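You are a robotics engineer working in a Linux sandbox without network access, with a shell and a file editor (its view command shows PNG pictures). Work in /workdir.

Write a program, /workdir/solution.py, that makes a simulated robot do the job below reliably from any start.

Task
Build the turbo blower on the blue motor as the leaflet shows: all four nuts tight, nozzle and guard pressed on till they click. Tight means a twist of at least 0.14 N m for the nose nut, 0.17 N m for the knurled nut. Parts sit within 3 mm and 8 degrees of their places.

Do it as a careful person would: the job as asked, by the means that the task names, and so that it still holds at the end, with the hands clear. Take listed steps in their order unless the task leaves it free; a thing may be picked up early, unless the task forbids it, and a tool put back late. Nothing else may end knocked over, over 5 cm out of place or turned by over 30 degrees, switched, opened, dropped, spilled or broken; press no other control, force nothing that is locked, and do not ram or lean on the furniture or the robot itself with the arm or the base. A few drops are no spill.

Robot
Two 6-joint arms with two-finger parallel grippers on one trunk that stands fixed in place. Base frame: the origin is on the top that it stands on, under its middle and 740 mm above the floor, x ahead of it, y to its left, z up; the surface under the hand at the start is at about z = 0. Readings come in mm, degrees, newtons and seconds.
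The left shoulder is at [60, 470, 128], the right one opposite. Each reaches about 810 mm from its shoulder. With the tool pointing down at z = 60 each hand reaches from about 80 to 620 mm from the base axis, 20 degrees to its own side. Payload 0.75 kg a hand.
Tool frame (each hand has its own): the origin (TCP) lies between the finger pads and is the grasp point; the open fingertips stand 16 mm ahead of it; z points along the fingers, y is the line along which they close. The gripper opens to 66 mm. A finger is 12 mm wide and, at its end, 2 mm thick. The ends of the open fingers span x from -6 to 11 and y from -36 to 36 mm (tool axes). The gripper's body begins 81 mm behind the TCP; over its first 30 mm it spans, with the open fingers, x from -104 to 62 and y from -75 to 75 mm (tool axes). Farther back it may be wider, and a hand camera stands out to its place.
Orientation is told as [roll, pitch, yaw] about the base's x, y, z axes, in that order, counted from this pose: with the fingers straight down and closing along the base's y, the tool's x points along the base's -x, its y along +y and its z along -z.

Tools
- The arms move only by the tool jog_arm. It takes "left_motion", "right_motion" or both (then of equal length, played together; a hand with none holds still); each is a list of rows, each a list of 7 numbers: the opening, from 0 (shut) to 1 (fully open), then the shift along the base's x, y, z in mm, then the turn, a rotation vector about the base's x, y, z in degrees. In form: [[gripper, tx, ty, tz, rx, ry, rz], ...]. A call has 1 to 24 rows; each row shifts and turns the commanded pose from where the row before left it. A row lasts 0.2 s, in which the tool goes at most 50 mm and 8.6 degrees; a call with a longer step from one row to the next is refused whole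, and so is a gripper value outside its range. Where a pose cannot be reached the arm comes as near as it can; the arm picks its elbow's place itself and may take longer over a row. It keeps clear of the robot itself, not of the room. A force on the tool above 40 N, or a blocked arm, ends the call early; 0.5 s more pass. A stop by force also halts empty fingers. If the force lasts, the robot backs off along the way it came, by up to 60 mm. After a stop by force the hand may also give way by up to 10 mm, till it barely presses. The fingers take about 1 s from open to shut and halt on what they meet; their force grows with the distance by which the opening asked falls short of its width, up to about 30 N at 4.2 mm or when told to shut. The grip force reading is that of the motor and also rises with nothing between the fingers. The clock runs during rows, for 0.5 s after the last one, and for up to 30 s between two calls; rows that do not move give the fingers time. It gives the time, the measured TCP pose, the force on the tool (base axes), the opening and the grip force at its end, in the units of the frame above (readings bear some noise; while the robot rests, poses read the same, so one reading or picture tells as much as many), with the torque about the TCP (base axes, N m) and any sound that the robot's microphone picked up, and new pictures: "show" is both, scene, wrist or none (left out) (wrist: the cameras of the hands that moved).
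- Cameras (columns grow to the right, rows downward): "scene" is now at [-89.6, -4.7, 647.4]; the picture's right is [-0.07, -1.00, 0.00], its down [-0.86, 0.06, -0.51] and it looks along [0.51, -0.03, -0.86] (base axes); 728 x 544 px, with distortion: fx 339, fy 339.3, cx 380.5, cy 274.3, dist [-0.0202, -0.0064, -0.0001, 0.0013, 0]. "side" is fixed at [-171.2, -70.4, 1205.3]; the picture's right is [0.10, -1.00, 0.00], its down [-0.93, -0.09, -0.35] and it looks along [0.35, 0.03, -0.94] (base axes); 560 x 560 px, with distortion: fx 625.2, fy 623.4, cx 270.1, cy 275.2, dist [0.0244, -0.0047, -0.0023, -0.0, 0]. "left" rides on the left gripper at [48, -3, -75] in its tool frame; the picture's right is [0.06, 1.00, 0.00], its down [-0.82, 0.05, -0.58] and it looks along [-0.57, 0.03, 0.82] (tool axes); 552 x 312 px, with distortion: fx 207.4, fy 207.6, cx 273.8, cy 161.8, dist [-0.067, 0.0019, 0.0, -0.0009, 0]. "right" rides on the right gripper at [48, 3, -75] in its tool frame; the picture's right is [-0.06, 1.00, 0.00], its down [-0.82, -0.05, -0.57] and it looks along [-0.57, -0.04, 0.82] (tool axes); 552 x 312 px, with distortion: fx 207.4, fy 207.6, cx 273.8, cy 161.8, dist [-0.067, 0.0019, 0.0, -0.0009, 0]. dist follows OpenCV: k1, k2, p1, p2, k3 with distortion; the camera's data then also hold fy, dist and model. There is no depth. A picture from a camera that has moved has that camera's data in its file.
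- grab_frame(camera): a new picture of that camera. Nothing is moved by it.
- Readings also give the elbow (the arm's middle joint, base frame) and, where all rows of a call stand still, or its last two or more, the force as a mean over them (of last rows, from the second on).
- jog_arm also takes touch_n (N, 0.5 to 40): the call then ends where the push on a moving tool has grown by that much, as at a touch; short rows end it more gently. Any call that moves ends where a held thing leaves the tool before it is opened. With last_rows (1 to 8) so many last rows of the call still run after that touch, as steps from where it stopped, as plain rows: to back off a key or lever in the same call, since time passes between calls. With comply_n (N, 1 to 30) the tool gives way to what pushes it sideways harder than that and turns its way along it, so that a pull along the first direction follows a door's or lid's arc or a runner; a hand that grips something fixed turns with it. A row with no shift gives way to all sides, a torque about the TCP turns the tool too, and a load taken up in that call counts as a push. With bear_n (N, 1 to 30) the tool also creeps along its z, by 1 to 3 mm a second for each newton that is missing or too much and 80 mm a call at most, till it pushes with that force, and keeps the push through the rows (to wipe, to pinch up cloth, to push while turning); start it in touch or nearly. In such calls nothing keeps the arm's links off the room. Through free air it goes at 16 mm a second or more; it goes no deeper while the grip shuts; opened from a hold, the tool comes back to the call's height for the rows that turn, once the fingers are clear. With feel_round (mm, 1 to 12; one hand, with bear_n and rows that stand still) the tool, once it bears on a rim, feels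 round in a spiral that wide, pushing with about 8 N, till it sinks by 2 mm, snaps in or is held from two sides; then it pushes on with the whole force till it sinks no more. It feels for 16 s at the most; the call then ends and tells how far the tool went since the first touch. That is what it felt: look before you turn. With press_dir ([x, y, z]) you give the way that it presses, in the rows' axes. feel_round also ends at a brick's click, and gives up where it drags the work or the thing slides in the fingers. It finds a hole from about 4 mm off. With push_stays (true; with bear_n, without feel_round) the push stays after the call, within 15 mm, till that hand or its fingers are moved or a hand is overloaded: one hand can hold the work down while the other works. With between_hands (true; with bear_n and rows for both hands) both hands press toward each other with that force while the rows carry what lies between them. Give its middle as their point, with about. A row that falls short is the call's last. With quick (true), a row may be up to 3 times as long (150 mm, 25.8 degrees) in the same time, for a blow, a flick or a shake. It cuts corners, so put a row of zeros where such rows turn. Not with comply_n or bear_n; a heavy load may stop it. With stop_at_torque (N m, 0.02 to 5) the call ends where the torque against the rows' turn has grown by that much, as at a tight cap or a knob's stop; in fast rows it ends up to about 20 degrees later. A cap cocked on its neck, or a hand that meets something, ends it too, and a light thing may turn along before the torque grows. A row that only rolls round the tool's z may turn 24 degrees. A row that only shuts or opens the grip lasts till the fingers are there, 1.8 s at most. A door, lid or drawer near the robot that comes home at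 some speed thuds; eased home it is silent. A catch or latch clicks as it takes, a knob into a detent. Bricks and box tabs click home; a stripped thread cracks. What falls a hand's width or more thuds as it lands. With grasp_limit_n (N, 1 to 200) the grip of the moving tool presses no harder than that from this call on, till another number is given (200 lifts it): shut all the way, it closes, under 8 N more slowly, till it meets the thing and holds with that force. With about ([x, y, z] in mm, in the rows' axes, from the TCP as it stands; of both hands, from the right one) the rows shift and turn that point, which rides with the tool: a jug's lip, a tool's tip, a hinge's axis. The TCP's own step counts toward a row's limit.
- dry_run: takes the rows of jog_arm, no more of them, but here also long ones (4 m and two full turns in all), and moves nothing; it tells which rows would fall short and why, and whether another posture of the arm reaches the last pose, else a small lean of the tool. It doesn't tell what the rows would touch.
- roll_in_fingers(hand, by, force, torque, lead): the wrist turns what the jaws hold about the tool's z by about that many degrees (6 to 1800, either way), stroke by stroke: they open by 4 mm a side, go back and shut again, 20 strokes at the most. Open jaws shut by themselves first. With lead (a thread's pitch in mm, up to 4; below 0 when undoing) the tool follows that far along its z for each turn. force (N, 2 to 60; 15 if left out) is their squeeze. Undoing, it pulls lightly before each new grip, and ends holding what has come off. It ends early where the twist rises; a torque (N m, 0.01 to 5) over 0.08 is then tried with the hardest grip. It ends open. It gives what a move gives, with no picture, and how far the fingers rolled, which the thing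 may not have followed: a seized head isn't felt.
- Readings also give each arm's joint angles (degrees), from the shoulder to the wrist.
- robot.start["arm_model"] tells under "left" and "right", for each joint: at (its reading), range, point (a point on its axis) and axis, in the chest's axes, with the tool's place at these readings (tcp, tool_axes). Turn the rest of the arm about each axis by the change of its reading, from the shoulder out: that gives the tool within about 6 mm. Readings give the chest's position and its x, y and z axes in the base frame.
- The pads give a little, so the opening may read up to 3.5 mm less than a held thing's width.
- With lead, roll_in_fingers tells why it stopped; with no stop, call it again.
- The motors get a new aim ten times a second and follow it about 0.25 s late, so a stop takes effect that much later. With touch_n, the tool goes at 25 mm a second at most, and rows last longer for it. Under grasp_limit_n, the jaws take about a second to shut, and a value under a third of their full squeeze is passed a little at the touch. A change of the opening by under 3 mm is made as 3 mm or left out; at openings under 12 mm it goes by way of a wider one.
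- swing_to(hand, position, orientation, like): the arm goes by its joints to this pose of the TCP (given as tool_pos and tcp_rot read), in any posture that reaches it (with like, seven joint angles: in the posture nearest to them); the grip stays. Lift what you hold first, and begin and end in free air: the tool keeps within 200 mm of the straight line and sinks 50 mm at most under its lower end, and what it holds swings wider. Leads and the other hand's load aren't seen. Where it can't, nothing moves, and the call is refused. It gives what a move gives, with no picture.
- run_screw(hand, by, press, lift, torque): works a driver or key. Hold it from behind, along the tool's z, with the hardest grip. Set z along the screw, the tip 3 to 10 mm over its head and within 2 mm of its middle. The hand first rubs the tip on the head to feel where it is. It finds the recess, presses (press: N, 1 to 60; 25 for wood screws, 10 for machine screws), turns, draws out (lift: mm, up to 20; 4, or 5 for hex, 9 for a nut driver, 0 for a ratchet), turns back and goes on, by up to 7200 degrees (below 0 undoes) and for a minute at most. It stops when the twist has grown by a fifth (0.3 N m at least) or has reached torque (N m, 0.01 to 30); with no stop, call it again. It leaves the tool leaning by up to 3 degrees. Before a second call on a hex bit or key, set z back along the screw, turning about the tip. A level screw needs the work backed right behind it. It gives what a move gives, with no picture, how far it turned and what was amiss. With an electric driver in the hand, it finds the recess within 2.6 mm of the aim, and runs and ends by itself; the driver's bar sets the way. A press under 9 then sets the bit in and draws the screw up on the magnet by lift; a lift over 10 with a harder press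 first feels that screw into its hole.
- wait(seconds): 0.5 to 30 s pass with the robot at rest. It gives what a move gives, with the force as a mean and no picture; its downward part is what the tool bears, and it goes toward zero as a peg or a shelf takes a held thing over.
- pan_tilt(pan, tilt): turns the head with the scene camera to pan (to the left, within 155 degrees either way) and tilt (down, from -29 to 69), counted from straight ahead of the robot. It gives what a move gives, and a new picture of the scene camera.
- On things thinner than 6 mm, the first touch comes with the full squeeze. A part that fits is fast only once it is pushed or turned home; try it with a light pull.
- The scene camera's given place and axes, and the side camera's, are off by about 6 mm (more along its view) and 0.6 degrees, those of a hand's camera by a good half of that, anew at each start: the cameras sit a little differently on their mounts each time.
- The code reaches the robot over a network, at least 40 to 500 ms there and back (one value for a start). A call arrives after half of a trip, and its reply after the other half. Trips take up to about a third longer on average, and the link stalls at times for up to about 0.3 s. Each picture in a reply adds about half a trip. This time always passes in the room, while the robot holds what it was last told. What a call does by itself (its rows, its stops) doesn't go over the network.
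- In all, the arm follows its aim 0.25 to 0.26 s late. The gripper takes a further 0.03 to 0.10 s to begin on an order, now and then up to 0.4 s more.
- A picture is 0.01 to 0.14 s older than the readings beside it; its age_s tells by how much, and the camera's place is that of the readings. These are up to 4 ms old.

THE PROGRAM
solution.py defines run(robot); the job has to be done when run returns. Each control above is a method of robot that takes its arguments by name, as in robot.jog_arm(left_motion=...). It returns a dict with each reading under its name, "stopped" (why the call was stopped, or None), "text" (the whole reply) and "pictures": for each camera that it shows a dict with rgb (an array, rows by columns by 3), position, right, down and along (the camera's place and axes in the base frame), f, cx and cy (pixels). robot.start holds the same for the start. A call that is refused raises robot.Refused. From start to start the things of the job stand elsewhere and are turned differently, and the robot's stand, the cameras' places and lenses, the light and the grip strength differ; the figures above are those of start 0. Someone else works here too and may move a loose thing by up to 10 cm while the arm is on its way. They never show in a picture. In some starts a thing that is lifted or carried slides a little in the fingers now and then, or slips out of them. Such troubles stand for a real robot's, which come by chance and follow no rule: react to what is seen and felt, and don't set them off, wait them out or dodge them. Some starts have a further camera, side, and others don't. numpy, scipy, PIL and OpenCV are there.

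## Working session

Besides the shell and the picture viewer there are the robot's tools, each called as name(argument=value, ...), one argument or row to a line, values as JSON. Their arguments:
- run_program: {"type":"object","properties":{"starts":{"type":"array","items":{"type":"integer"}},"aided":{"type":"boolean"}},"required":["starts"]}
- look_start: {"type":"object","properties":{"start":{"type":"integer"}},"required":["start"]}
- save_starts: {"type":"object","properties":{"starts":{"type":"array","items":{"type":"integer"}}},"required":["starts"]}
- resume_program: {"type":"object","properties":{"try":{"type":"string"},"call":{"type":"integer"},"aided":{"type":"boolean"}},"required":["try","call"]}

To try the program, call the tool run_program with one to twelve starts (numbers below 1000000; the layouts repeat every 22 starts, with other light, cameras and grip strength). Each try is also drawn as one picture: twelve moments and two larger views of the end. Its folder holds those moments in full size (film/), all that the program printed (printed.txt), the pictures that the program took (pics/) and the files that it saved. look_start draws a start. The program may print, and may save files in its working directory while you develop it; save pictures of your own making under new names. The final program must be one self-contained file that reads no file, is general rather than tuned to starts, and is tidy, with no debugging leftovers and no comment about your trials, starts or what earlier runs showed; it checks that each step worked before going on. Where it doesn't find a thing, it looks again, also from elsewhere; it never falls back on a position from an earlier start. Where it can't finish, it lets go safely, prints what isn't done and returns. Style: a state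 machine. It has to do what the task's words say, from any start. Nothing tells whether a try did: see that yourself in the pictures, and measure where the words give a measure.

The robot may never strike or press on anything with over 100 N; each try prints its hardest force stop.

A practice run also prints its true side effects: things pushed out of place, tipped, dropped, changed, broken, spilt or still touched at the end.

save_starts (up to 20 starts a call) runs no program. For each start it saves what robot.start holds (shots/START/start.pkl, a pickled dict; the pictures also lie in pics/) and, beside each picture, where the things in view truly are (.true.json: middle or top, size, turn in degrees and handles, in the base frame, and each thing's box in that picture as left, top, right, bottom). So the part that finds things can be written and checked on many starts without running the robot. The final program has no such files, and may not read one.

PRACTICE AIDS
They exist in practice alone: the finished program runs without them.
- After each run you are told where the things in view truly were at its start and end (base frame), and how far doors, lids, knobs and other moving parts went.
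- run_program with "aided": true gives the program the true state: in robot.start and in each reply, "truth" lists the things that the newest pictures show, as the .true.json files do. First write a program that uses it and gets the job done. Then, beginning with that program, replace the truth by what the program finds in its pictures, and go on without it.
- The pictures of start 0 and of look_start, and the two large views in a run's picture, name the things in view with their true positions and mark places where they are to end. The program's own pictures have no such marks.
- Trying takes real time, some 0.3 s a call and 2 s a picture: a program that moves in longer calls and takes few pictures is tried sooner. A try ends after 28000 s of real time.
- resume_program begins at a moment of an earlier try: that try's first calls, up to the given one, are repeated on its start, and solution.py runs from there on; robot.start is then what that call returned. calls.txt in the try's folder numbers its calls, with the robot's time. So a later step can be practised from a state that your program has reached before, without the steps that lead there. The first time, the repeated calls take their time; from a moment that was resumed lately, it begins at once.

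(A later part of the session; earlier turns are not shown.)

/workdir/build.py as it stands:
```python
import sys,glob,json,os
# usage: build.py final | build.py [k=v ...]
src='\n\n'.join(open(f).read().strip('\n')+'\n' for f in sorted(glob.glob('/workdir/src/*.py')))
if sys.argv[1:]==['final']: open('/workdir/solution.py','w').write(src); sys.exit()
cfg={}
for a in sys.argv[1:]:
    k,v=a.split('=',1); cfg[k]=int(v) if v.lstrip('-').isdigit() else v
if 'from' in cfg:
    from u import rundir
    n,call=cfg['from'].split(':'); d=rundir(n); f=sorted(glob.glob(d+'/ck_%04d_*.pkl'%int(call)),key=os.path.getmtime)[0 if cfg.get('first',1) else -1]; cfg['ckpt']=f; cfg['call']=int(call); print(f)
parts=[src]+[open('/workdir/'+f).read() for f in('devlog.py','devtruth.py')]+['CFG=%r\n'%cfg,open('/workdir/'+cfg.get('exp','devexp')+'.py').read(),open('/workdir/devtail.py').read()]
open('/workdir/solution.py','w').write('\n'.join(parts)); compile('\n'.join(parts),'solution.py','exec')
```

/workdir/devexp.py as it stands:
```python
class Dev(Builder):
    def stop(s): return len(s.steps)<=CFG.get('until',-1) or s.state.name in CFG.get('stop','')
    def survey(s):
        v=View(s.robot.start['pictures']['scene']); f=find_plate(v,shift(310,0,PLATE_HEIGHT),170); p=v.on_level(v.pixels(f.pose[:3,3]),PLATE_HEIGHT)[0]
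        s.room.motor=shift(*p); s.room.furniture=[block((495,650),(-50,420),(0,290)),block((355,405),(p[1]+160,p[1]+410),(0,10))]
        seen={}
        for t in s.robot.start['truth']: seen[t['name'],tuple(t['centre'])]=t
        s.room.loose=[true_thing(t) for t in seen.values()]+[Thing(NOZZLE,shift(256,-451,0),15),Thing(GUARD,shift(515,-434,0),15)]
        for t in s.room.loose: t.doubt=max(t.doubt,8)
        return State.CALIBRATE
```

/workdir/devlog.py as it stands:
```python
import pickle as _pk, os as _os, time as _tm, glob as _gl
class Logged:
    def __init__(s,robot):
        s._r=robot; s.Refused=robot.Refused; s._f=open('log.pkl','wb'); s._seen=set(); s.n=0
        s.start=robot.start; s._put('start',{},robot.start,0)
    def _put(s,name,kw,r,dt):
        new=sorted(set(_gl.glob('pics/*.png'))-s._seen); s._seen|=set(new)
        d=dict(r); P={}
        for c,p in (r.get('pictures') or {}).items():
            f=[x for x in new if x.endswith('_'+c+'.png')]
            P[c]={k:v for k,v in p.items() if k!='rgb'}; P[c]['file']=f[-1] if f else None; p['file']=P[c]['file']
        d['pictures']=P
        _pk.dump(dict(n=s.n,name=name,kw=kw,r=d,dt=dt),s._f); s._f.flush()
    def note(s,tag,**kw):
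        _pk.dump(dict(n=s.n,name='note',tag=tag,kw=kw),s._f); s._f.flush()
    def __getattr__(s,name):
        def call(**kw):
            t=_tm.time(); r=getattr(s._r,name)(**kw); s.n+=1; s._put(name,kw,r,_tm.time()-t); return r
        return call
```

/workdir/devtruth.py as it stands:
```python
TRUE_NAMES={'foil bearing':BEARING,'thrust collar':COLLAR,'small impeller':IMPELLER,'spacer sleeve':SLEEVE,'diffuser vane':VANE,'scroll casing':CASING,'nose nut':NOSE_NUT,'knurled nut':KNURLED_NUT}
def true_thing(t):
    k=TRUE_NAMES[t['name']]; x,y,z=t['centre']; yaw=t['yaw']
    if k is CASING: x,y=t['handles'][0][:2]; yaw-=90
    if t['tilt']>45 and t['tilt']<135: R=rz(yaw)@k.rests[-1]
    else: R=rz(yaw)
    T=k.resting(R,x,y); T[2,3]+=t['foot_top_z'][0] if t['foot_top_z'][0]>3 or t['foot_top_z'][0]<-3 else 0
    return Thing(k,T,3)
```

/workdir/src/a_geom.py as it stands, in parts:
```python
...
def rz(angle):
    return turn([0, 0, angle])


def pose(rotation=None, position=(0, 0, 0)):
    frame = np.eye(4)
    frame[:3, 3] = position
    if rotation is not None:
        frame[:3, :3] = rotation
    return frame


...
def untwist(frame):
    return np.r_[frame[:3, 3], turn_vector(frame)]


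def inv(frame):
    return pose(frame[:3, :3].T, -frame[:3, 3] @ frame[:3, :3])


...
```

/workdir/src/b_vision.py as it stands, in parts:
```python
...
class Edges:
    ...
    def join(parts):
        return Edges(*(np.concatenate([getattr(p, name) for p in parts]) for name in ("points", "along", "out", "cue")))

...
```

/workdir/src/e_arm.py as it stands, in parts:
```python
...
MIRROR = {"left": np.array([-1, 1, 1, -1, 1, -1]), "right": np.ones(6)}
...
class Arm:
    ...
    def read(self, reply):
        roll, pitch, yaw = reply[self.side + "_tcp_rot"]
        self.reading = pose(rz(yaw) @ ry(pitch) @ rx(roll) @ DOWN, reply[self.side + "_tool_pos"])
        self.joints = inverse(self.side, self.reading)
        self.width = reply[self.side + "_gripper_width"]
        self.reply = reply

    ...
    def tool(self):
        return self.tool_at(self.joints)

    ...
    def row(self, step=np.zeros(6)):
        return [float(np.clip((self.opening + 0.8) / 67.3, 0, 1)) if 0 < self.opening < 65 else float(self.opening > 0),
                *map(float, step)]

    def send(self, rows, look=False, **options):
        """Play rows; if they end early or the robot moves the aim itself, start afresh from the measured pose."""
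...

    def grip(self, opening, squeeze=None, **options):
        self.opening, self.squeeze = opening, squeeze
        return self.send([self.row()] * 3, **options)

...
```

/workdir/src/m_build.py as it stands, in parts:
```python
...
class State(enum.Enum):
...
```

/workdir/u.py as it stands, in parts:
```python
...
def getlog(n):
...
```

```bash
cd /workdir && tail -40 runs/014_start0/trace.txt; cat tr.py pics.py fits.py u.py; ls runs
```

```text
#276 NEXT nose nut left 7
#276 APPROACH nose nut left 7
     #278 r rows 33 w 66.1 gf 0 F [10. -1.  5.]    
     #279 l rows 17 w 31.8 gf 0 F [-2.  9.  3.]    
   sharpen nose nut share 0.94 n 61 [ 0.18 -3.26  0.37  0.39 -0.01 -0.  ]
#279 GRASP nose nut left 7
     #280 l rows 4 w 31.8 gf 0 F [  3. -15.  -5.] rel [ -1.03   0.85 -25.71  -0.26   0.35   0.04]   
     #281 l rows 6 w 31.8 gf 0 F [  1. -12.  -6.] rel [-0.59 -0.61 -0.01 -0.23  0.36 -0.32]   
     #282 l rows 3 w 18.9 gf 30 F [  0. -10.   0.] rel [-0.46 -0.51 -0.02 -0.23  0.26 -0.32]   
     #283 l rows 2 w 18.9 gf 30 F [-0. -2. -8.] rel [ 2.88 -0.18 -1.6  -0.13  0.66 -0.32]   
     #284 l rows 6 w 18.9 gf 30 F [-1. 13.  0.] rel [  2.26   0.17 -51.8   -0.4    0.35   0.02]   
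   in_hand nose nut share 0.72 n 50 [ 0.98  0.14 -0.23 -0.19  0.29  0.14]
#284 CARRY nose nut left 7
     #285 l rows 21 w 18.9 gf 30 F [ 0. -1.  6.] rel [-0.26 -0.59 25.   -0.04  0.35 -0.2 ]   
   in_hand nose nut share 0.86 n 59 [ 0.27 -0.07 -0.03 -0.61 -0.04  0.41]
#285 SET_DOWN nose nut left 7
     #286 l rows 4 w 18.9 gf 30 F [ 1. -2.  5.] rel [-0.57  0.71  3.62  0.06  0.34 -0.11]   
     #287 l rows 4 w 18.9 gf 30 F [ 0.  1. 10.] rel [ 0.77  1.83  2.52  0.39 -0.21  0.09]   
     #288 l rows 3 w 31.5 gf 0 F [-2.  1.  6.] rel [-0.19  1.25 -1.33 -0.07  0.02  0.17]   
     #289 l rows 6 w 31.8 gf 0 F [  9. -12.  -6.]    
#289 APPROACH nose nut left 7
     #290 l rows 24 w 65.8 gf 0 F [ 3.  0. -7.]    
     #292 r rows 37 w 31.8 gf 0 F [1. 3. 5.]    
   sharpen nose nut share 0.71 n 37 [ 1.12  0.12  0.08 -0.01 -0.   -0.  ]
#292 GRASP nose nut left 7
     #293 r rows 4 w 31.8 gf 0 F [1. 2. 5.] rel [ -0.59   1.22 -24.19   0.15  -0.    -0.24]   
     #294 r rows 6 w 31.8 gf 0 F [1. 3. 5.] rel [-0.77  0.67  2.43  0.15 -0.   -0.35]   
     #295 r rows 2 w 31.8 gf 0 F [ -3. -20.   0.] rel [-0.77  0.67  0.24 -0.04 -0.31 -0.35]   
     #296 r rows 3 w 18.9 gf 30 F [ -1. -10.   4.] rel [-0.7   0.46  0.24 -0.04 -0.31 -0.35]   
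     #297 r rows 2 w 18.9 gf 30 F [ 0. -0. -8.] rel [-0.85 -0.11 -2.35 -0.23 -0.51 -0.25]   
     #298 r rows 6 w 18.9 gf 30 F [ 0.  2. -9.] rel [ -1.42   0.07 -51.87  -0.34  -0.51  -0.34]   
   in_hand nose nut share 0.45 n 27 [-0.8  -0.08 -0.    0.2   0.   -0.07]
#298 CARRY nose nut left 7
     #299 r rows 22 w 18.9 gf 30 F [10. 17.  4.] rel [-0.22  0.81 17.42  0.24  0.33  0.11]   
   in_hand nose nut share 0.50 n 30 [ 0.07  0.1   0.    0.15 -0.04  0.02]
#299 INSERT nose nut left 7
     #300 r rows 3 w 18.9 gf 30 F [14. 22.  6.] rel [-0.43  0.7  10.02  0.4   0.39  0.14]   
     #301 r rows 2 w 18.9 gf 30 F [-11. -15.  -7.] rel [-0.54  0.36 14.83  0.2   0.3   0.14]   
     #302 r rows 8 w 18.9 gf 30 F [ 9. 15.  8.] rel [-0.15 -0.58  5.03  0.1   0.3  -0.05]   
#302 TIGHTEN nose nut left 7
import sys,re
from u import rundir
# tr.py run [states whose calls are shown] [from] [to]
show=sys.argv[2].split(',') if len(sys.argv)>2 else []; lo=int(sys.argv[3]) if len(sys.argv)>3 else 0; hi=int(sys.argv[4]) if len(sys.argv)>4 else 1e9
st='';n=0
for l in open(rundir(sys.argv[1])+'/trace.txt'):
    l=l.rstrip()
    m=re.match(r'\s*#(\d+)',l)
    if m: n=int(m.group(1))
    if l.startswith('#'): st=l.split()[1]
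    if not lo<=n<=hi: continue
    if l.startswith('#') and not(st in show or 'all' in show or st in('APPROACH','SEARCH','RECOVER')): continue
    if l.startswith('     #') and not(st in show or 'all' in show): continue
    print(re.sub(r' +',' ',l).replace('[ ','[').replace(' ]',']'))
from dv import *
import sys
# pics.py run n1,n2,.. [scale] [x0,y0,x1,y1]
ns=[int(x) for x in sys.argv[2].split(',')]; k=float(sys.argv[3]) if len(sys.argv)>3 else 1.5; b=[int(x) for x in sys.argv[4].split(',')] if len(sys.argv)>4 else [0,0,9999,9999]
ims=[]
for e in getlog(sys.argv[1]):
    if 'r' in e and e['n'] in ns:
        for p in e['r']['pictures'].values():
            if p['file']: im=up(rgb(p)[b[1]:b[3],b[0]:b[2]],k); cv2.putText(im,str(e['n']),(0,14),0,.5,(255,255,255)); ims.append(im)
save('a',grid(ims,max(1,min(len(ims),int(1700//ims[0].shape[1])))))
from dv import *
import sys
KN={k.name:k for k in KINDS}
def notes(n,tag='fit'):
    d=rundir(n); out=[]
    for e in getlog(n):
        if e.get('tag')==tag:
            k=dict(e['kw']); k['n']=e['n']; p=dict(k['pic'])
            if not p.get('file'): continue
            p['file']=d+'/'+p['file']; v=mkview(p); v.pose=k['cam']; v.tool=k['tool']; v.covered=np.unpackbits(k['covered'])[:v.covered.size].reshape(v.covered.shape); k['v']=v; out.append(k)
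    return out
if __name__=='__main__':
    ims=[]
    for n in sys.argv[1].split(','):
      for k in notes(n):
        if len(sys.argv)>2 and not all(w in k['fn']+k['kind'] for w in sys.argv[2].split(',')): continue
        if len(sys.argv)>3 and not int(sys.argv[3])<=k['n']<=int(sys.argv[4]): continue
        im=fitsize(overlay(k['v'],[(KN[k['kind']].shape,k['pose'])],5,10),330,330); cv2.putText(im,'%d %.2f'%(k['n'],k['share']),(0,14),0,.5,(255,255,255)); ims.append(im)
    save('a',grid(ims[:20],5))
import pickle, json, numpy as np, cv2, glob, os
from PIL import Image
def load(s): return pickle.load(open(f'/workdir/shots/{s}/start.pkl','rb'))
def truth(s):
    T={}
    for f in glob.glob(f'/workdir/shots/{s}/pics/*.true.json'):
        for t in json.load(open(f))['things']:
            T[(t['name'],tuple(t['centre']))]=t
    return list(T.values())
def save(name,im): Image.fromarray(np.ascontiguousarray(im).astype(np.uint8)).save('/workdir/v/'+name+'.png')
def up(im,k): return cv2.resize(im,None,fx=k,fy=k,interpolation=cv2.INTER_CUBIC)
def grid(ims,n):
    h=max(i.shape[0] for i in ims); w=max(i.shape[1] for i in ims)
    r=(len(ims)+n-1)//n
    G=np.zeros((h*r,w*n,3),np.uint8)
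    for k,i in enumerate(ims):
        G[k//n*h:k//n*h+i.shape[0],k%n*w:k%n*w+i.shape[1]]=i
    return G
def cam_K(p): return np.array([[p['f'],0,p['cx']],[0,p['fy'],p['cy']],[0,0,1.]])
def cam_R(p): return np.array([p['right'],p['down'],p['along']],float).T
def pproj(p,X):
    X=np.atleast_2d(np.array(X,float)); Y=(X-np.array(p['position']))@cam_R(p)
    return cv2.projectPoints(Y,np.zeros(3),np.zeros(3),cam_K(p),np.array(p['dist'],float))[0][:,0]
def pback(p,uv,z=0):
    n=cv2.undistortPoints(np.array(uv,float).reshape(-1,1,2),cam_K(p),np.array(p['dist'],float))[:,0]
    d=np.c_[n,np.ones(len(n))]@cam_R(p).T; o=np.array(p['position'])
    return o+d*((z-o[2])/d[:,2])[:,None]
def topview(p,z,x0,x1,y0,y1,res):
    xs=np.arange(x1,x0,-res); ys=np.arange(y1,y0,-res)
    X,Y=np.meshgrid(xs,ys,indexing='ij')
    uv=pproj(p,np.c_[X.ravel(),Y.ravel(),np.full(X.size,z)]).reshape(*X.shape,2).astype(np.float32)
    return cv2.remap(p['rgb'],uv[...,0],uv[...,1],cv2.INTER_CUBIC)
def loadpic(f):
    p=json.load(open(f+'.json')); p['rgb']=np.array(Image.open(f+'.png').convert('RGB')); return p
def rundir(n):
    if isinstance(n,str) and '_' in n:
        a,b=n.split('_'); return sorted(glob.glob(f'/workdir/runs/{int(a):03d}_start{b}')+glob.glob(f'/workdir/runs/{int(a):03d}_start{b}_*'))[0]
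    return sorted(glob.glob(f'/workdir/runs/{int(n):03d}_*'))[0]
def getlog(n):
    d=rundir(n); L=[]
    with open(d+'/log.pkl','rb') as f:
        while True:
            try: L.append(pickle.load(f))
            except Exception: break
    for e in L:
        if 'r' in e:
            for p in e['r']['pictures'].values():
                if p['file']: p['file']=d+'/'+p['file']
    return L
def rgb(p):
    if 'rgb' not in p: p['rgb']=np.array(Image.open(p['file']).convert('RGB'))
    return p['rgb']
003_start1
004_start0
005_start0
006_start0
007_start1
007_start2
008_start0
008_start2
008_start4
008_start9
009_start0
009_start4
010_start0
010_start4
011_start0
012_start0
013_start0
014_start0
```

View /workdir/start0/pics/000_scene.png

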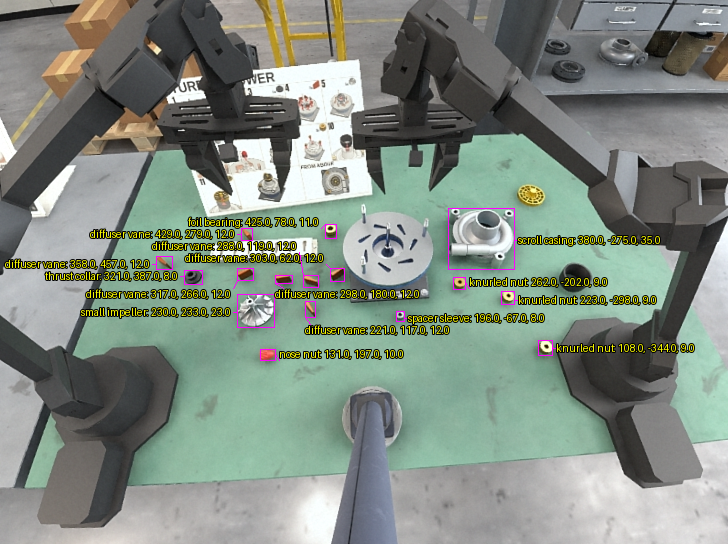

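```bash
cd /workdir && cat > exp1.py <<'EOF'
exec(open('/workdir/devexp.py').read())
class Dev(Dev):
    def tighten(s):
        a=s.arm
        for i in range(4):
            r=s.robot.roll_in_fingers(hand=a.side,by=360,force=15,torque=0.17,lead=1.25)
            a.read(r); print(r['text'] if i==0 else '\n'.join(l for l in r['text'].split('\n') if not l.startswith(('left','chest','head','right_j','right_e')))); print({k:v for k,v in r.items() if k not in('text','pictures') and not k.startswith(('left','right','chest','head','truth'))})
            print('rel',untwist(inv(s.choice.part)@a.tool@s.hold)); 
            g=s.robot.grab_frame(camera=a.side)
            print([(t['name'],t['centre'],t['yaw'],t['tilt']) for t in g.get('truth',[]) if t['name'] in('nose nut','small impeller','spacer sleeve')])
        return State.DONE
EOF
python build.py exp=exp1 from=14_0:302
```

```text
/workdir/runs/014_start0/ck_0302_TIGHTEN.pkl
```

resume_program(
  try="runs/014_start0",
  call=302,
  aided=true,
)

```text
start 0: the program ran to its end; ended at 772 s after 8 calls; force stops 0; side effects: none; picture: runs/015_start0/film.png
truly, at the start (base frame, mm): foil bearing middle [425.0, 78.0, 11.0], turned -8.0 degrees; thrust collar middle [321.0, 387.0, 8.0], turned 58.0 degrees; small impeller middle [230.0, 233.0, 23.0], turned 158.0 degrees; spacer sleeve middle [196.0, -67.0, 8.0], turned -18.0 degrees; diffuser vane middle [303.0, 62.0, 12.0], turned 120.0 degrees; diffuser vane middle [298.0, 180.0, 12.0], turned 89.0 degrees; diffuser vane middle [221.0, 117.0, 12.0], turned 32.0 degrees; diffuser vane middle [358.0, 457.0, 12.0], turned 52.0 degrees; diffuser vane middle [317.0, 266.0, 12.0], turned 115.0 degrees; diffuser vane middle [288.0,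 119.0, 12.0], turned 63.0 degrees; diffuser vane middle [429.0, 279.0, 12.0], turned -137.0 degrees; scroll casing middle [380.0, -275.0, 35.0], turned 177.0 degrees; nose nut middle [131.0, 197.0, 10.0], turned -84.0 degrees; knurled nut middle [223.0, -298.0, 9.0], turned -41.0 degrees; knurled nut middle [262.0, -202.0, 9.0], turned -178.0 degrees; knurled nut middle [108.0, -344.0, 9.0], turned 106.0 degrees
truly, at the end (base frame, mm): thrust collar middle [320.0, -50.0, 78.0], turned -121.0 degrees; small impeller middle [320.0, -50.0, 108.0], turned 86.0 degrees; spacer sleeve middle [320.0, -50.0, 138.0], turned 0.0 degrees; diffuser vane middle [145.0, 21.0, 3.0], turned -139.0 degrees; diffuser vane middle [371.0, -38.0, 88.0], turned 73.0 degrees; diffuser vane middle [298.0, -3.0, 88.0], turned 176.0 degrees; diffuser vane middle [279.0, -82.0, 88.0], turned -81.0 degrees; diffuser vane middle [343.0, -4.0, 91.0], turned 124.0 degrees; diffuser vane middle [270.0, -38.0, 88.0], turned -133.0 degrees; diffuser vane middle [361.0, -82.0, 88.0], turned 22.0 degrees; scroll casing middle [380.0, -275.0, 35.0], turned 177.0 degrees; nose nut middle [320.0, -50.0, 163.0], turned -11.0 degrees; knurled nut middle [223.0, -298.0, 9.0], turned -41.0 degrees; knurled nut middle [262.0, -202.0, 9.0], turned -178.0 degrees; knurled nut middle [108.0, -344.0, 9.0], turned 106.0 degrees; inlet nozzle middle [254.0, -452.0, 18.0], turned -56.0 degrees
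end DONE left 7 calls 310
```

```bash
cd /workdir && cut -c1-700 runs/015_start0/trace.txt
```

```text
#302 TIGHTEN nose nut left 7
time_s: 739.6
left_tool_pos: [294.0, 469.6, 295.2]
left_tcp_rot: [1.0, -3.4, -1.6]
left_contact_force: [1.6, -0.5, 1.1]
left_torque: [-0.01, 0.02, 0.0]
left_gripper_width: 65.8
left_grip_force: 0.2
left_joint angles: [0.9, -24.4, 0.0, 101.1, -1.0, 99.9, -0.9]
left_elbow: [-9.9, 471.1, 425.9]
right_tool_pos: [319.8, -54.6, 183.8]
right_tcp_rot: [0.3, 0.3, -106.9]
right_contact_force: [-6.0, -10.0, -0.4]
right_torque: [0.27, -0.16, 0.05]
right_gripper_width: 15.4
right_grip_force: 13.6
right_joint angles: [58.1, 26.9, 0.0, 60.3, -0.2, 92.4, 164.9]
right_elbow: [160.1, -310.0, 368.9]
chest position: [-0.0, 0.0, 128.1]
chest axes: [[1.0, 0.0, 0.0], [0.0, 1.0, 0.0], [0.0, 0.0, 1.0]]
head pan, tilt: [-3.8, 59.2]
fingers rolled: 224.0
strokes: 5
stopped: the arm has no room for the strokes
{'stopped': 'the arm has no room for the strokes', 'time_s': 739.6, 'fingers rolled': 224.0, 'strokes': 5}
rel [ -0.19  -0.23  15.41  -0.86   1.65 134.44]
[('small impeller', [320.0, -50.0, 108.0], 86.0, 0), ('spacer sleeve', [320.0, -50.0, 138.0], 0.0, 0), ('nose nut', [320.0, -50.0, 164.0], 91.0, 0)]
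time_s: 766.9
right_tool_pos: [318.5, -51.4, 193.5]
right_tcp_rot: [1.0, 0.6, -83.6]
right_contact_force: [1.4, 2.0, 2.1]
right_mean force: [1.25, 2.14, 2.14]
right_torque: [-0.06, 0.05, -0.02]
right_gripper_width: 0.0
right_grip_force: 23.5
fingers rolled: 122.0
strokes: 2
stopped: the grip shut on nothing
{'stopped': 'the grip shut on nothing', 'time_s': 766.9, 'fingers rolled': 122.0, 'strokes': 2}
rel [  3.67  -0.46  25.15  -1.21   2.86 157.71]
[('small impeller', [320.0, -50.0, 108.0], 86.0, 0), ('spacer sleeve', [320.0, -50.0, 138.0], 0.0, 0), ('nose nut', [320.0, -50.0, 163.0], -11.0, 0)]
time_s: 769.4
right_tool_pos: [318.5, -51.5, 193.2]
right_tcp_rot: [0.9, 0.6, -83.6]
right_contact_force: [1.3, 0.5, 1.2]
right_mean force: [0.91, 1.0, 1.76]
right_torque: [-0.05, 0.06, 0.01]
right_gripper_width: 0.0
right_grip_force: 23.5
fingers rolled: 0.0
strokes: 0
stopped: the jaws are shut, and hold nothing
{'stopped': 'the jaws are shut, and hold nothing', 'time_s': 769.4, 'fingers rolled': 0.0, 'strokes': 0}
rel [  3.6   -0.38  24.85  -1.24   2.73 157.71]
[('small impeller', [320.0, -50.0, 108.0], 86.0, 0), ('spacer sleeve', [320.0, -50.0, 138.0], 0.0, 0), ('nose nut', [320.0, -50.0, 163.0], -11.0, 0)]
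time_s: 772.0
right_tool_pos: [318.5, -51.6, 193.0]
right_tcp_rot: [0.9, 0.5, -83.6]
right_contact_force: [0.4, 0.2, 2.1]
right_mean force: [0.18, 0.88, 1.57]
right_torque: [-0.06, 0.02, 0.01]
right_gripper_width: 0.0
right_grip_force: 23.4
fingers rolled: 0.0
strokes: 0
stopped: the jaws are shut, and hold nothing
{'stopped': 'the jaws are shut, and hold nothing', 'time_s': 772.0, 'fingers rolled': 0.0, 'strokes': 0}
rel [  3.48  -0.31  24.64  -1.11   2.7  157.72]
[('small impeller', [320.0, -50.0, 108.0], 86.0, 0), ('spacer sleeve', [320.0, -50.0, 138.0], 0.0, 0), ('nose nut', [320.0, -50.0, 163.0], -11.0, 0)]
```

```bash
cd /workdir && tail -14 runs/015_start0/calls.txt | cut -c1-200; ls runs/015_start0 runs/015_start0/film runs/015_start0/pics | head -60; python - <<'EOF'
from u import *
L=getlog('14_0')
e=[e for e in L if 'r' in e][-1]
print(e['r']['text']); print([t for t in e['r'].get('truth',[]) if t['name']=='nose nut'])
EOF
```

```text
297 697.8 s jog_arm
298 699.7 s jog_arm
299 705.0 s jog_arm
300 706.4 s jog_arm
301 707.5 s jog_arm
302 709.8 s jog_arm
303 739.6 s roll_in_fingers
304 739.8 s grab_frame
305 766.9 s roll_in_fingers
306 767.1 s grab_frame
307 769.4 s roll_in_fingers
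308 769.6 s grab_frame
309 772.0 s roll_in_fingers
310 772.1 s grab_frame
runs/015_start0:
calls.txt
ck_0302_TIGHTEN.pkl
film
film.png
log.pkl
pics
printed.txt
solution.py
trace.txt

runs/015_start0/film:
00_243s.png
01_273s.png
02_305s.png
03_341s.png
04_378s.png
05_427s.png
06_450s.png
07_502s.png
08_558s.png
09_619s.png
10_690s.png
11_772s.png

runs/015_start0/pics:
355_right.json
355_right.png
357_right.json
357_right.png
359_right.json
359_right.png
361_right.json
361_right.png
time_s: 709.5
left_tool_pos: [294.9, 469.8, 293.8]
left_tcp_rot: [1.0, -3.2, -1.6]
left_contact_force: [4.2, -0.7, 0.4]
left_torque: [-0.03, -0.03, -0.02]
left_gripper_width: 65.8
left_grip_force: 0.0
left_joint angles: [0.9, -24.2, 0.0, 101.2, -1.0, 99.8, -0.9]
left_elbow: [-8.8, 471.1, 426.0]
right_tool_pos: [320.0, -51.3, 173.5]
right_tcp_rot: [0.4, 0.2, 118.6]
right_contact_force: [9.0, 14.8, 7.7]
right_torque: [-0.23, 0.22, -0.02]
right_gripper_width: 18.9
right_grip_force: 30.4
right_joint angles: [58.2, 28.3, 0.0, 60.0, 0.0, 92.2, -60.5]
right_elbow: [163.2, -305.1, 364.2]
right joints allow a turn about the tool's z of: [230.0, -110.0]
chest position: [-0.0, 0.0, 128.1]
chest axes: [[1.0, 0.0, 0.0], [0.0, 1.0, 0.0], [0.0, 0.0, 1.0]]
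head pan, tilt: [-3.8, 59.2]
[{'name': 'nose nut', 'centre': [320.0, -50.0, 164.0], 'size': [20.0, 20.0, 26.0], 'yaw': -67.0, 'tilt': 0, 'foot_top_z': [151.0, 177.0]}]
```

View /workdir/runs/015_start0/film.png

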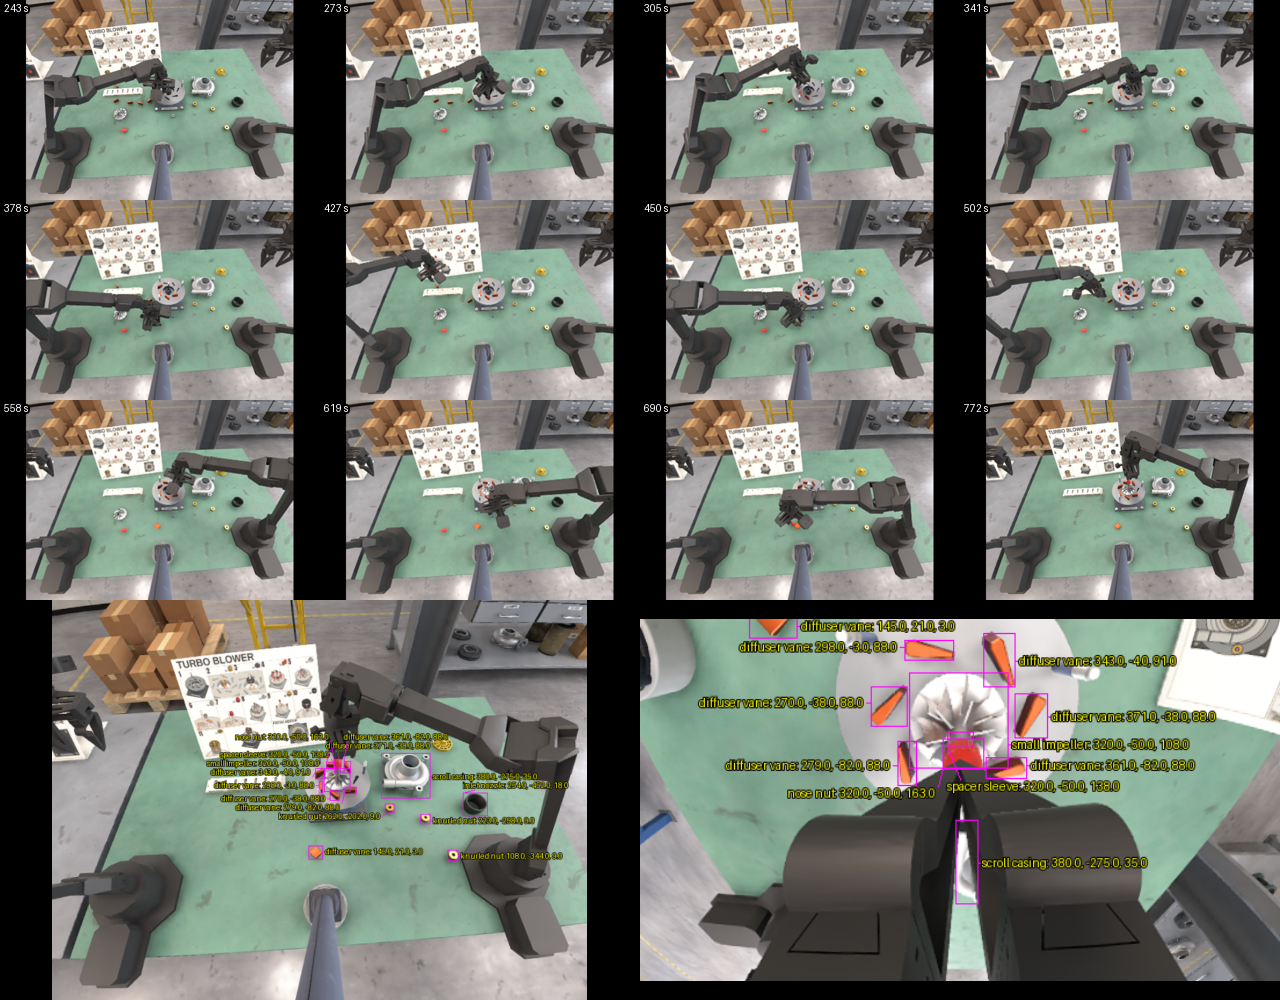

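```bash
cd /workdir && python - <<'EOF'
import re
s=open('src/e_arm.py').read()
s=s.replace('''    def grip(self, opening''','''    def roll(self, angle, pace=23.0, **options):
        """Turn the last joint alone, about the tool's z."""
        count = int(abs(angle) / pace) + 1
        rows = [self.row(np.r_[0, 0, 0, self.aim[:3, 2] * angle / count])] * count
        self.aim = self.aim @ pose(rz(angle))
        self.goal = self.goal + np.eye(6)[5] * angle * MIRROR[self.side]
        return self.send(rows + [self.row()], **options)

    @property
    def rolled(self):
        return self.goal[5] * MIRROR[self.side][5]

    def grip(self, opening''')
open('src/e_arm.py','w').write(s)
EOF
cat > exp1.py <<'EOF'
exec(open('/workdir/devexp.py').read())
class Dev(Dev):
    def tell(s):
        a=s.arm; r=a.reply
        print('        T',r[a.side+'_torque'],'q7 %.1f cmd %.1f'%(a.joints[5],a.goal[5]),[(t['name'][:4],t['centre'],t['yaw'],t['tilt']) for t in r.get('truth',[]) if t['name'] in('nose nut','small impeller','spacer sleeve')],r.get('sound'))
    def tighten(s):
        a=s.arm
        for i in range(7):
            while a.rolled<159:
                a.roll(min(107,160-a.rolled),look=True); s.tell()
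            a.grip(28); a.roll(-320); s.tell(); a.grip(0); s.tell()
        return State.DONE
EOF
python build.py exp=exp1 from=14_0:302
```

```text
/workdir/runs/014_start0/ck_0302_TIGHTEN.pkl
```

resume_program(
  try="runs/014_start0",
  call=302,
  aided=true,
)

```text
start 0: the program ran to its end; ended at 802 s after 42 calls; force stops 0; side effects: tb nose is still touched; picture: runs/016_start0/film.png
truly, at the start (base frame, mm): foil bearing middle [425.0, 78.0, 11.0], turned -8.0 degrees; thrust collar middle [321.0, 387.0, 8.0], turned 58.0 degrees; small impeller middle [230.0, 233.0, 23.0], turned 158.0 degrees; spacer sleeve middle [196.0, -67.0, 8.0], turned -18.0 degrees; diffuser vane middle [303.0, 62.0, 12.0], turned 120.0 degrees; diffuser vane middle [298.0, 180.0, 12.0], turned 89.0 degrees; diffuser vane middle [221.0, 117.0, 12.0], turned 32.0 degrees; diffuser vane middle [358.0, 457.0, 12.0], turned 52.0 degrees; diffuser vane middle [317.0, 266.0, 12.0], turned 115.0 degrees; diffuser vane middle [288.0, 119.0, 12.0], turned 63.0 degrees; diffuser vane middle [429.0, 279.0, 12.0], turned -137.0 degrees; scroll casing middle [380.0, -275.0, 35.0], turned 177.0 degrees; nose nut middle [131.0, 197.0, 10.0], turned -84.0 degrees; knurled nut middle [223.0, -298.0, 9.0], turned -41.0 degrees; knurled nut middle [262.0, -202.0, 9.0], turned -178.0 degrees; knurled nut middle [108.0, -344.0, 9.0], turned 106.0 degrees
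truly, at the end (base frame, mm): small impeller middle [320.0, -50.0, 108.0], turned 86.0 degrees; spacer sleeve middle [320.0, -50.0, 138.0], turned 0.0 degrees; diffuser vane middle [145.0, 21.0, 3.0], turned -139.0 degrees; diffuser vane middle [371.0, -38.0, 88.0], turned 73.0 degrees; diffuser vane middle [298.0, -3.0, 88.0], turned 176.0 degrees; diffuser vane middle [279.0, -82.0, 88.0], turned -81.0 degrees; diffuser vane middle [343.0, -4.0, 91.0], turned 124.0 degrees; diffuser vane middle [270.0, -38.0, 88.0], turned -133.0 degrees; diffuser vane middle [361.0, -82.0, 88.0], turned 22.0 degrees; scroll casing middle [380.0, -275.0, 35.0], turned 177.0 degrees; nose nut middle [320.0, -50.0, 158.0], turned -18.0 degrees; knurled nut middle [223.0, -298.0, 9.0], turned -41.0 degrees; knurled nut middle [262.0, -202.0, 9.0], turned -178.0 degrees; knurled nut middle [108.0, -344.0, 9.0], turned 106.0 degrees; inlet nozzle middle [254.0, -452.0, 18.0], turned -56.0 degrees; inlet guard middle [513.0, -438.0, 12.0], turned 110.0 degrees
end DONE left 7 calls 344
```

```bash
cd /workdir && cut -c1-260 runs/016_start0/trace.txt | sed 's/  */ /g' | paste -sd' ' | sed 's/ #/\n#/g'
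```

```text
#302 TIGHTEN nose nut left 7 
#303 r rows 6 w 18.5 gf 30 F [-0. -3. -9.] rel [ 0.17 -1.2 4.53 -0.04 -0.68 -106.95]   T [0.33, -0.39, 0.07] q7 46.3 cmd 46.5 [('smal', [320.0, -50.0, 108.0], 86.0, 0), ('spac', [320.0, -50.0, 138.0], 0.0, 0), ('nose', [320.0, -50.0, 164.0], -154.0, 0)] None 
#304 r rows 6 w 18.5 gf 30 F [ 7. 11. 9.] rel [ -0.27 -0.17 4.11 -0.04 0.19 146.14]   T [-0.26, 0.11, 0.07] q7 153.0 cmd 153.5 [('smal', [320.0, -50.0, 108.0], 86.0, 0), ('spac', [320.0, -50.0, 138.0], 0.0, 0), ('nose', [320.0, -50.0, 164.0], 99.0, 0)] None 
#305 r rows 2 w 18.5 gf 30 F [-2. -4. -1.] rel [ -0.2 -0.18 4.21 0.06 0.21 139.64]   T [0.12, -0.07, 0.04] q7 159.6 cmd 160.0 [('smal', [320.0, -50.0, 108.0], 86.0, 0), ('spac', [320.0, -50.0, 138.0], 0.0, 0), ('nose', [320.0, -50.0, 164.0], 93.0, 0)] None 
#306 r rows 3 w 28.7 gf 0 F [-2. -2. -3.] rel [ 0.13 -1.02 4.53 -0.25 0.47 139.64]  
#307 r rows 15 w 28.7 gf 0 F [ 7. 12. 5.] rel [ 0.5 -2.91 4.56 -0.43 0.74 99.04]   T [-0.27, 0.07, -0.01] q7 -159.7 cmd -160.0 [('smal', [320.0, -50.0, 108.0], 86.0, 0), ('spac', [320.0, -50.0, 138.0], 0.0, 0), ('nose', [320.0, -50.0, 164.0], 92.0, 0)] None 
#308 r rows 3 w 18.5 gf 30 F [-2. -2. -1.] rel [ 0.45 -2.41 4.65 -0.42 0.42 99.24]   T [0.09, -0.28, 0.0] q7 -160.0 cmd -160.0 [('smal', [320.0, -50.0, 108.0], 86.0, 0), ('spac', [320.0, -50.0, 138.0], 0.0, 0), ('nose', [320.0, -50.0, 164.0], 93.0, 0)] None 
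#309 r rows 6 w 18.5 gf 30 F [ -6. -10. -2.] rel [-1.7 -0.26 4.53 0.12 0.01 -7.25]   T [0.3, -0.31, 0.07] q7 -53.5 cmd -53.0 [('smal', [320.0, -50.0, 108.0], 86.0, 0), ('spac', [320.0, -50.0, 138.0], 0.0, 0), ('nose', [320.0, -50.0, 163.0], -13.0, 0)] None 
#310 r rows 6 w 18.5 gf 30 F [ -7. -11. -3.] rel [ 0.79 1.21 4.43 0.35 -0.37 -114.25]   T [0.06, -0.23, 0.03] q7 53.6 cmd 54.0 [('smal', [320.0, -50.0, 108.0], 86.0, 0), ('spac', [320.0, -50.0, 138.0], 0.0, 0), ('nose', [320.0, -50.0, 163.0], -120.0, 0)] None 
#311 r rows 6 w 18.5 gf 30 F [1. 4. 1.] rel [ 1.49 -1.71 4.15 -0.62 0.61 139.74]   T [-0.19, -0.05, 0.03] q7 159.5 cmd 160.0 [('smal', [320.0, -50.0, 108.0], 86.0, 0), ('spac', [320.0, -50.0, 138.0], 0.0, 0), ('nose', [320.0, -50.0, 163.0], 135.0, 0)] None 
#312 r rows 3 w 28.7 gf 0 F [ 8. 12. 6.] rel [ 1.21 -1.7 4.04 -0.45 0.68 139.64]  
#313 r rows 15 w 28.7 gf 0 F [3. 6. 1.] rel [ 0.09 -1.87 4.14 -0.18 0.51 99.05]   T [-0.02, 0.03, 0.0] q7 -159.8 cmd -160.0 [('smal', [320.0, -50.0, 108.0], 86.0, 0), ('spac', [320.0, -50.0, 138.0], 0.0, 0), ('nose', [320.0, -50.0, 163.0], 135.0, 0)] None 
#314 r rows 3 w 18.5 gf 30 F [4. 8. 2.] rel [ 0.29 -1.79 4.15 -0.26 0.59 99.35]   T [-0.23, 0.2, -0.01] q7 -160.0 cmd -160.0 [('smal', [320.0, -50.0, 108.0], 86.0, 0), ('spac', [320.0, -50.0, 138.0], 0.0, 0), ('nose', [320.0, -50.0, 163.0], 135.0, 0)] None 
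#315 r rows 6 w 18.5 gf 30 F [12. 17. 8.] rel [-1.13 -0.63 3.84 0.03 0.12 -7.35]   T [-0.27, 0.3, 0.04] q7 -53.3 cmd -53.0 [('smal', [320.0, -50.0, 108.0], 86.0, 0), ('spac', [320.0, -50.0, 138.0], 0.0, 0), ('nose', [320.0, -50.0, 163.0], 29.0, 0)] None 
#316 r rows 6 w 18.9 gf 30 F [-0. -0. 0.] rel [ 0.77 0.42 3.64 0.47 -0.58 -114.15]   T [0.02, -0.09, 0.08] q7 53.4 cmd 54.0 [('smal', [320.0, -50.0, 108.0], 86.0, 0), ('spac', [320.0, -50.0, 138.0], 0.0, 0), ('nose', [320.0, -50.0, 162.0], -77.0, 0)] None 
#317 r rows 6 w 18.9 gf 30 F [5. 4. 0.] rel [ 1.22 -1.59 3.44 -0.71 0.37 139.84]   T [-0.21, -0.01, 0.05] q7 159.3 cmd 160.0 [('smal', [320.0, -50.0, 108.0], 86.0, 0), ('spac', [320.0, -50.0, 138.0], 0.0, 0), ('nose', [320.0, -50.0, 162.0], 177.0, 0)] None 
#318 r rows 3 w 28.7 gf 0 F [-4. -6. -3.] rel [ 0.97 -1.08 3.63 -0.47 0.28 139.74]  
#319 r rows 15 w 28.7 gf 0 F [4. 7. 0.] rel [-0.53 -2.59 3.04 -0.26 0.59 99.25]   T [0.12, 0.0, -0.05] q7 -160.0 cmd -160.0 [('smal', [320.0, -50.0, 108.0], 86.0, 0), ('spac', [320.0, -50.0, 138.0], 0.0, 0), ('nose', [320.0, -50.0, 162.0], 177.0, 0)] None 
#320 r rows 3 w 18.9 gf 31 F [ 9. 16. 10.] rel [ 0.29 -1.38 3.24 -0.25 0.43 99.34]   T [-0.41, 0.21, -0.01] q7 -160.0 cmd -160.0 [('smal', [320.0, -50.0, 108.0], 86.0, 0), ('spac', [320.0, -50.0, 138.0], 0.0, 0), ('nose', [320.0, -50.0, 162.0], 178.0, 0)] None 
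#321 r rows 6 w 18.5 gf 30 F [ -9. -16. -12.] rel [-0.66 -0.36 3.33 0.23 0.1 -7.25]   T [0.47, -0.17, 0.08] q7 -53.4 cmd -53.0 [('smal', [320.0, -50.0, 108.0], 86.0, 0), ('spac', [320.0, -50.0, 138.0], 0.0, 0), ('nose', [320.0, -50.0, 162.0], 72.0, 0)] None 
#322 r rows 6 w 18.5 gf 30 F [-1. -1. 0.] rel [ 0.64 0.14 2.93 0.35 -0.37 -114.25]   T [0.16, -0.24, 0.05] q7 53.6 cmd 54.0 [('smal', [320.0, -50.0, 108.0], 86.0, 0), ('spac', [320.0, -50.0, 138.0], 0.0, 0), ('nose', [320.0, -50.0, 161.0], -35.0, 0)] None 
#323 r rows 6 w 18.5 gf 30 F [5. 8. 2.] rel [ 0.86 -1.11 2.62 -0.23 0.18 139.74]   T [-0.17, 0.03, 0.03] q7 159.5 cmd 160.0 [('smal', [320.0, -50.0, 108.0], 86.0, 0), ('spac', [320.0, -50.0, 138.0], 0.0, 0), ('nose', [320.0, -50.0, 161.0], -140.0, 0)] None 
#324 r rows 3 w 28.7 gf 0 F [-4. -6. -3.] rel [ 0.58 -0.71 2.81 -0.11 0.13 139.74]  
#325 r rows 15 w 28.7 gf 0 F [ 9. 14. 6.] rel [ 0.69 -2. 1.42 -0.08 0.28 99.45]   T [-0.3, 0.09, -0.05] q7 -160.2 cmd -160.0 [('smal', [320.0, -50.0, 108.0], 86.0, 0), ('spac', [320.0, -50.0, 138.0], 0.0, 0), ('nose', [320.0, -50.0, 161.0], -140.0, 0)] None 
#326 r rows 3 w 18.9 gf 30 F [ 9. 14. 5.] rel [ 0.41 -2.33 1.33 -0.17 0.35 99.35]   T [-0.3, 0.12, 0.0] q7 -160.1 cmd -160.0 [('smal', [320.0, -50.0, 108.0], 86.0, 0), ('spac', [320.0, -50.0, 138.0], 0.0, 0), ('nose', [320.0, -50.0, 161.0], -140.0, 0)] None 
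#327 r rows 6 w 18.9 gf 30 F [-4. -8. -7.] rel [-1.42 -0.53 1.13 0.24 0.3 -7.35]   T [0.46, -0.08, 0.05] q7 -53.3 cmd -53.0 [('smal', [320.0, -50.0, 108.0], 86.0, 0), ('spac', [320.0, -50.0, 138.0], 0.0, 0), ('nose', [320.0, -50.0, 161.0], 114.0, 0)] None 
#328 r rows 6 w 18.9 gf 30 F [ 0. 0. -3.] rel [ 0.71 0.84 0.92 0.33 -0.11 -114.05]   T [-0.01, -0.2, 0.06] q7 53.4 cmd 54.0 [('smal', [320.0, -50.0, 108.0], 86.0, 0), ('spac', [320.0, -50.0, 138.0], 0.0, 0), ('nose', [320.0, -50.0, 161.0], 7.0, 0)] None 
#329 r rows 6 w 18.9 gf 30 F [4. 6. 0.] rel [ 1.35 -1.71 0.63 -0.25 0.47 139.94]   T [-0.32, -0.05, 0.01] q7 159.3 cmd 160.0 [('smal', [320.0, -50.0, 108.0], 86.0, 0), ('spac', [320.0, -50.0, 138.0], 0.0, 0), ('nose', [320.0, -50.0, 160.0], -99.0, 0)] None 
#330 r rows 3 w 29.0 gf 0 F [-4. -5. -4.] rel [ 0.96 -1.23 0.81 -0.01 0.38 139.94]  
#331 r rows 15 w 29.0 gf 0 F [ 6. 11. 3.] rel [ 0.6 -2.21 1.53 -0.17 0.36 99.65]   T [-0.27, 0.09, -0.01] q7 -160.4 cmd -160.0 [('smal', [320.0, -50.0, 108.0], 86.0, 0), ('spac', [320.0, -50.0, 138.0], 0.0, 0), ('nose', [320.0, -50.0, 160.0], -99.0, 0)] None 
#332 r rows 3 w 18.9 gf 30 F [ 9. 15. 6.] rel [ 0.28 -2.55 1.34 -0.18 0.52 99.65]   T [-0.39, 0.14, 0.01] q7 -160.4 cmd -160.0 [('smal', [320.0, -50.0, 108.0], 86.0, 0), ('spac', [320.0, -50.0, 138.0], 0.0, 0), ('nose', [320.0, -50.0, 160.0], -99.0, 0)] None 
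#333 r rows 6 w 18.9 gf 30 F [ -7. -12. -9.] rel [-1.95 -0.41 1.34 0.15 0.41 -7.05]   T [0.39, -0.08, 0.08] q7 -53.6 cmd -53.0 [('smal', [320.0, -50.0, 108.0], 86.0, 0), ('spac', [320.0, -50.0, 138.0], 0.0, 0), ('nose', [320.0, -50.0, 160.0], 154.0, 0)] None 
#334 r rows 6 w 18.5 gf 30 F [4. 8. 0.] rel [ 0.88 1.26 1.12 0.66 0.24 -113.85]   T [-0.35, 0.0, 0.04] q7 53.1 cmd 54.0 [('smal', [320.0, -50.0, 108.0], 86.0, 0), ('spac', [320.0, -50.0, 138.0], 0.0, 0), ('nose', [320.0, -50.0, 160.0], 48.0, 0)] None 
#335 r rows 6 w 18.5 gf 30 F [12. 18. 8.] rel [ 1.61 -1.89 0.62 -0.35 0.23 139.94]   T [-0.33, 0.14, 0.02] q7 159.3 cmd 160.0 [('smal', [320.0, -50.0, 108.0], 86.0, 0), ('spac', [320.0, -50.0, 138.0], 0.0, 0), ('nose', [320.0, -50.0, 159.0], -59.0, 0)] None 
#336 r rows 3 w 28.7 gf 0 F [-4. -6. -3.] rel [ 1.41 -1.37 0.81 -0.27 0.06 139.84]  
#337 r rows 15 w 28.7 gf 0 F [ 7. 13. 4.] rel [ 0.89 -2.46 1.12 -0.08 0.28 99.55]   T [-0.3, 0.09, -0.03] q7 -160.3 cmd -160.0 [('smal', [320.0, -50.0, 108.0], 86.0, 0), ('spac', [320.0, -50.0, 138.0], 0.0, 0), ('nose', [320.0, -50.0, 159.0], -59.0, 0)] None 
#338 r rows 3 w 18.5 gf 30 F [ 9. 14. 3.] rel [ 0.42 -2.92 0.93 -0.17 0.36 99.45]   T [-0.41, 0.14, 0.0] q7 -160.2 cmd -160.0 [('smal', [320.0, -50.0, 108.0], 86.0, 0), ('spac', [320.0, -50.0, 138.0], 0.0, 0), ('nose', [320.0, -50.0, 159.0], -59.0, 0)] None 
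#339 r rows 6 w 18.5 gf 29 F [ 1. 1. -0.] rel [-2.16 -0.44 0.63 0.36 0.5 -7.15]   T [0.03, 0.1, 0.03] q7 -53.5 cmd -53.0 [('smal', [320.0, -50.0, 108.0], 86.0, 0), ('spac', [320.0, -50.0, 138.0], 0.0, 0), ('nose', [320.0, -50.0, 159.0], -165.0, 0)] None 
#340 r rows 6 w 18.5 gf 30 F [ -9. -14. -9.] rel [ 0.95 1.56 0.52 0.67 0.24 -114.05]   T [0.34, -0.07, 0.1] q7 53.4 cmd 54.0 [('smal', [320.0, -50.0, 108.0], 86.0, 0), ('spac', [320.0, -50.0, 138.0], 0.0, 0), ('nose', [320.0, -50.0, 159.0], 88.0, 0)] None 
#341 r rows 6 w 18.5 gf 30 F [ 7. 10. 0.] rel [ 1.87 -2.03 0.12 -0.34 0.23 140.24]   T [-0.19, 0.19, 0.11] q7 159.0 cmd 160.0 [('smal', [320.0, -50.0, 108.0], 86.0, 0), ('spac', [320.0, -50.0, 138.0], 0.0, 0), ('nose', [320.0, -50.0, 158.0], -18.0, 0)] None 
#342 r rows 3 w 28.7 gf 0 F [-4. -5. -3.] rel [ 1.64 -1.49 0.2 -0.15 0.02 140.24]  
#343 r rows 15 w 28.7 gf 0 F [10. 16. 5.] rel [-0.75 -2.4 0.41 0.3 0.54 99.35]   T [-0.34, 0.12, 0.0] q7 -160.1 cmd -160.0 [('smal', [320.0, -50.0, 108.0], 86.0, 0), ('spac', [320.0, -50.0, 138.0], 0.0, 0), ('nose', [320.0, -50.0, 158.0], -18.0, 0)] None 
#344 r rows 3 w 18.5 gf 30 F [10. 18. 8.] rel [ 0.2 -2.08 0.41 0.15 0.38 99.65]   T [-0.33, 0.14, 0.01] q7 -160.4 cmd -160.0 [('smal', [320.0, -50.0, 108.0], 86.0, 0), ('spac', [320.0, -50.0, 138.0], 0.0, 0), ('nose', [320.0, -50.0, 158.0], -18.0, 0)] None
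```

```bash
cd /workdir && cat > exp1.py <<'EOF'
exec(open('/workdir/devexp.py').read())
class Dev(Dev):
    def tell(s):
        a=s.arm; r=a.reply
        print('        T',r[a.side+'_torque'],'q7 %.1f cmd %.1f'%(a.joints[5],a.goal[5]),[(t['name'][:4],t['centre'][2],t['yaw'],t['tilt']) for t in r.get('truth',[]) if t['name'] in('nose nut','small impeller','spacer sleeve')],[l for l in r['text'].split('\n') if 'sound' in l])
    def tighten(s):
        a=s.arm
        for i in range(9):
            while a.rolled<159:
                a.roll(min(320 if i<7 else 40,160-a.rolled),look=i>=7); s.tell()
            a.grip(28); a.roll(-320); a.grip(0)
        return State.DONE
EOF
python build.py exp=exp1 from=14_0:302
```

```text
/workdir/runs/014_start0/ck_0302_TIGHTEN.pkl
```

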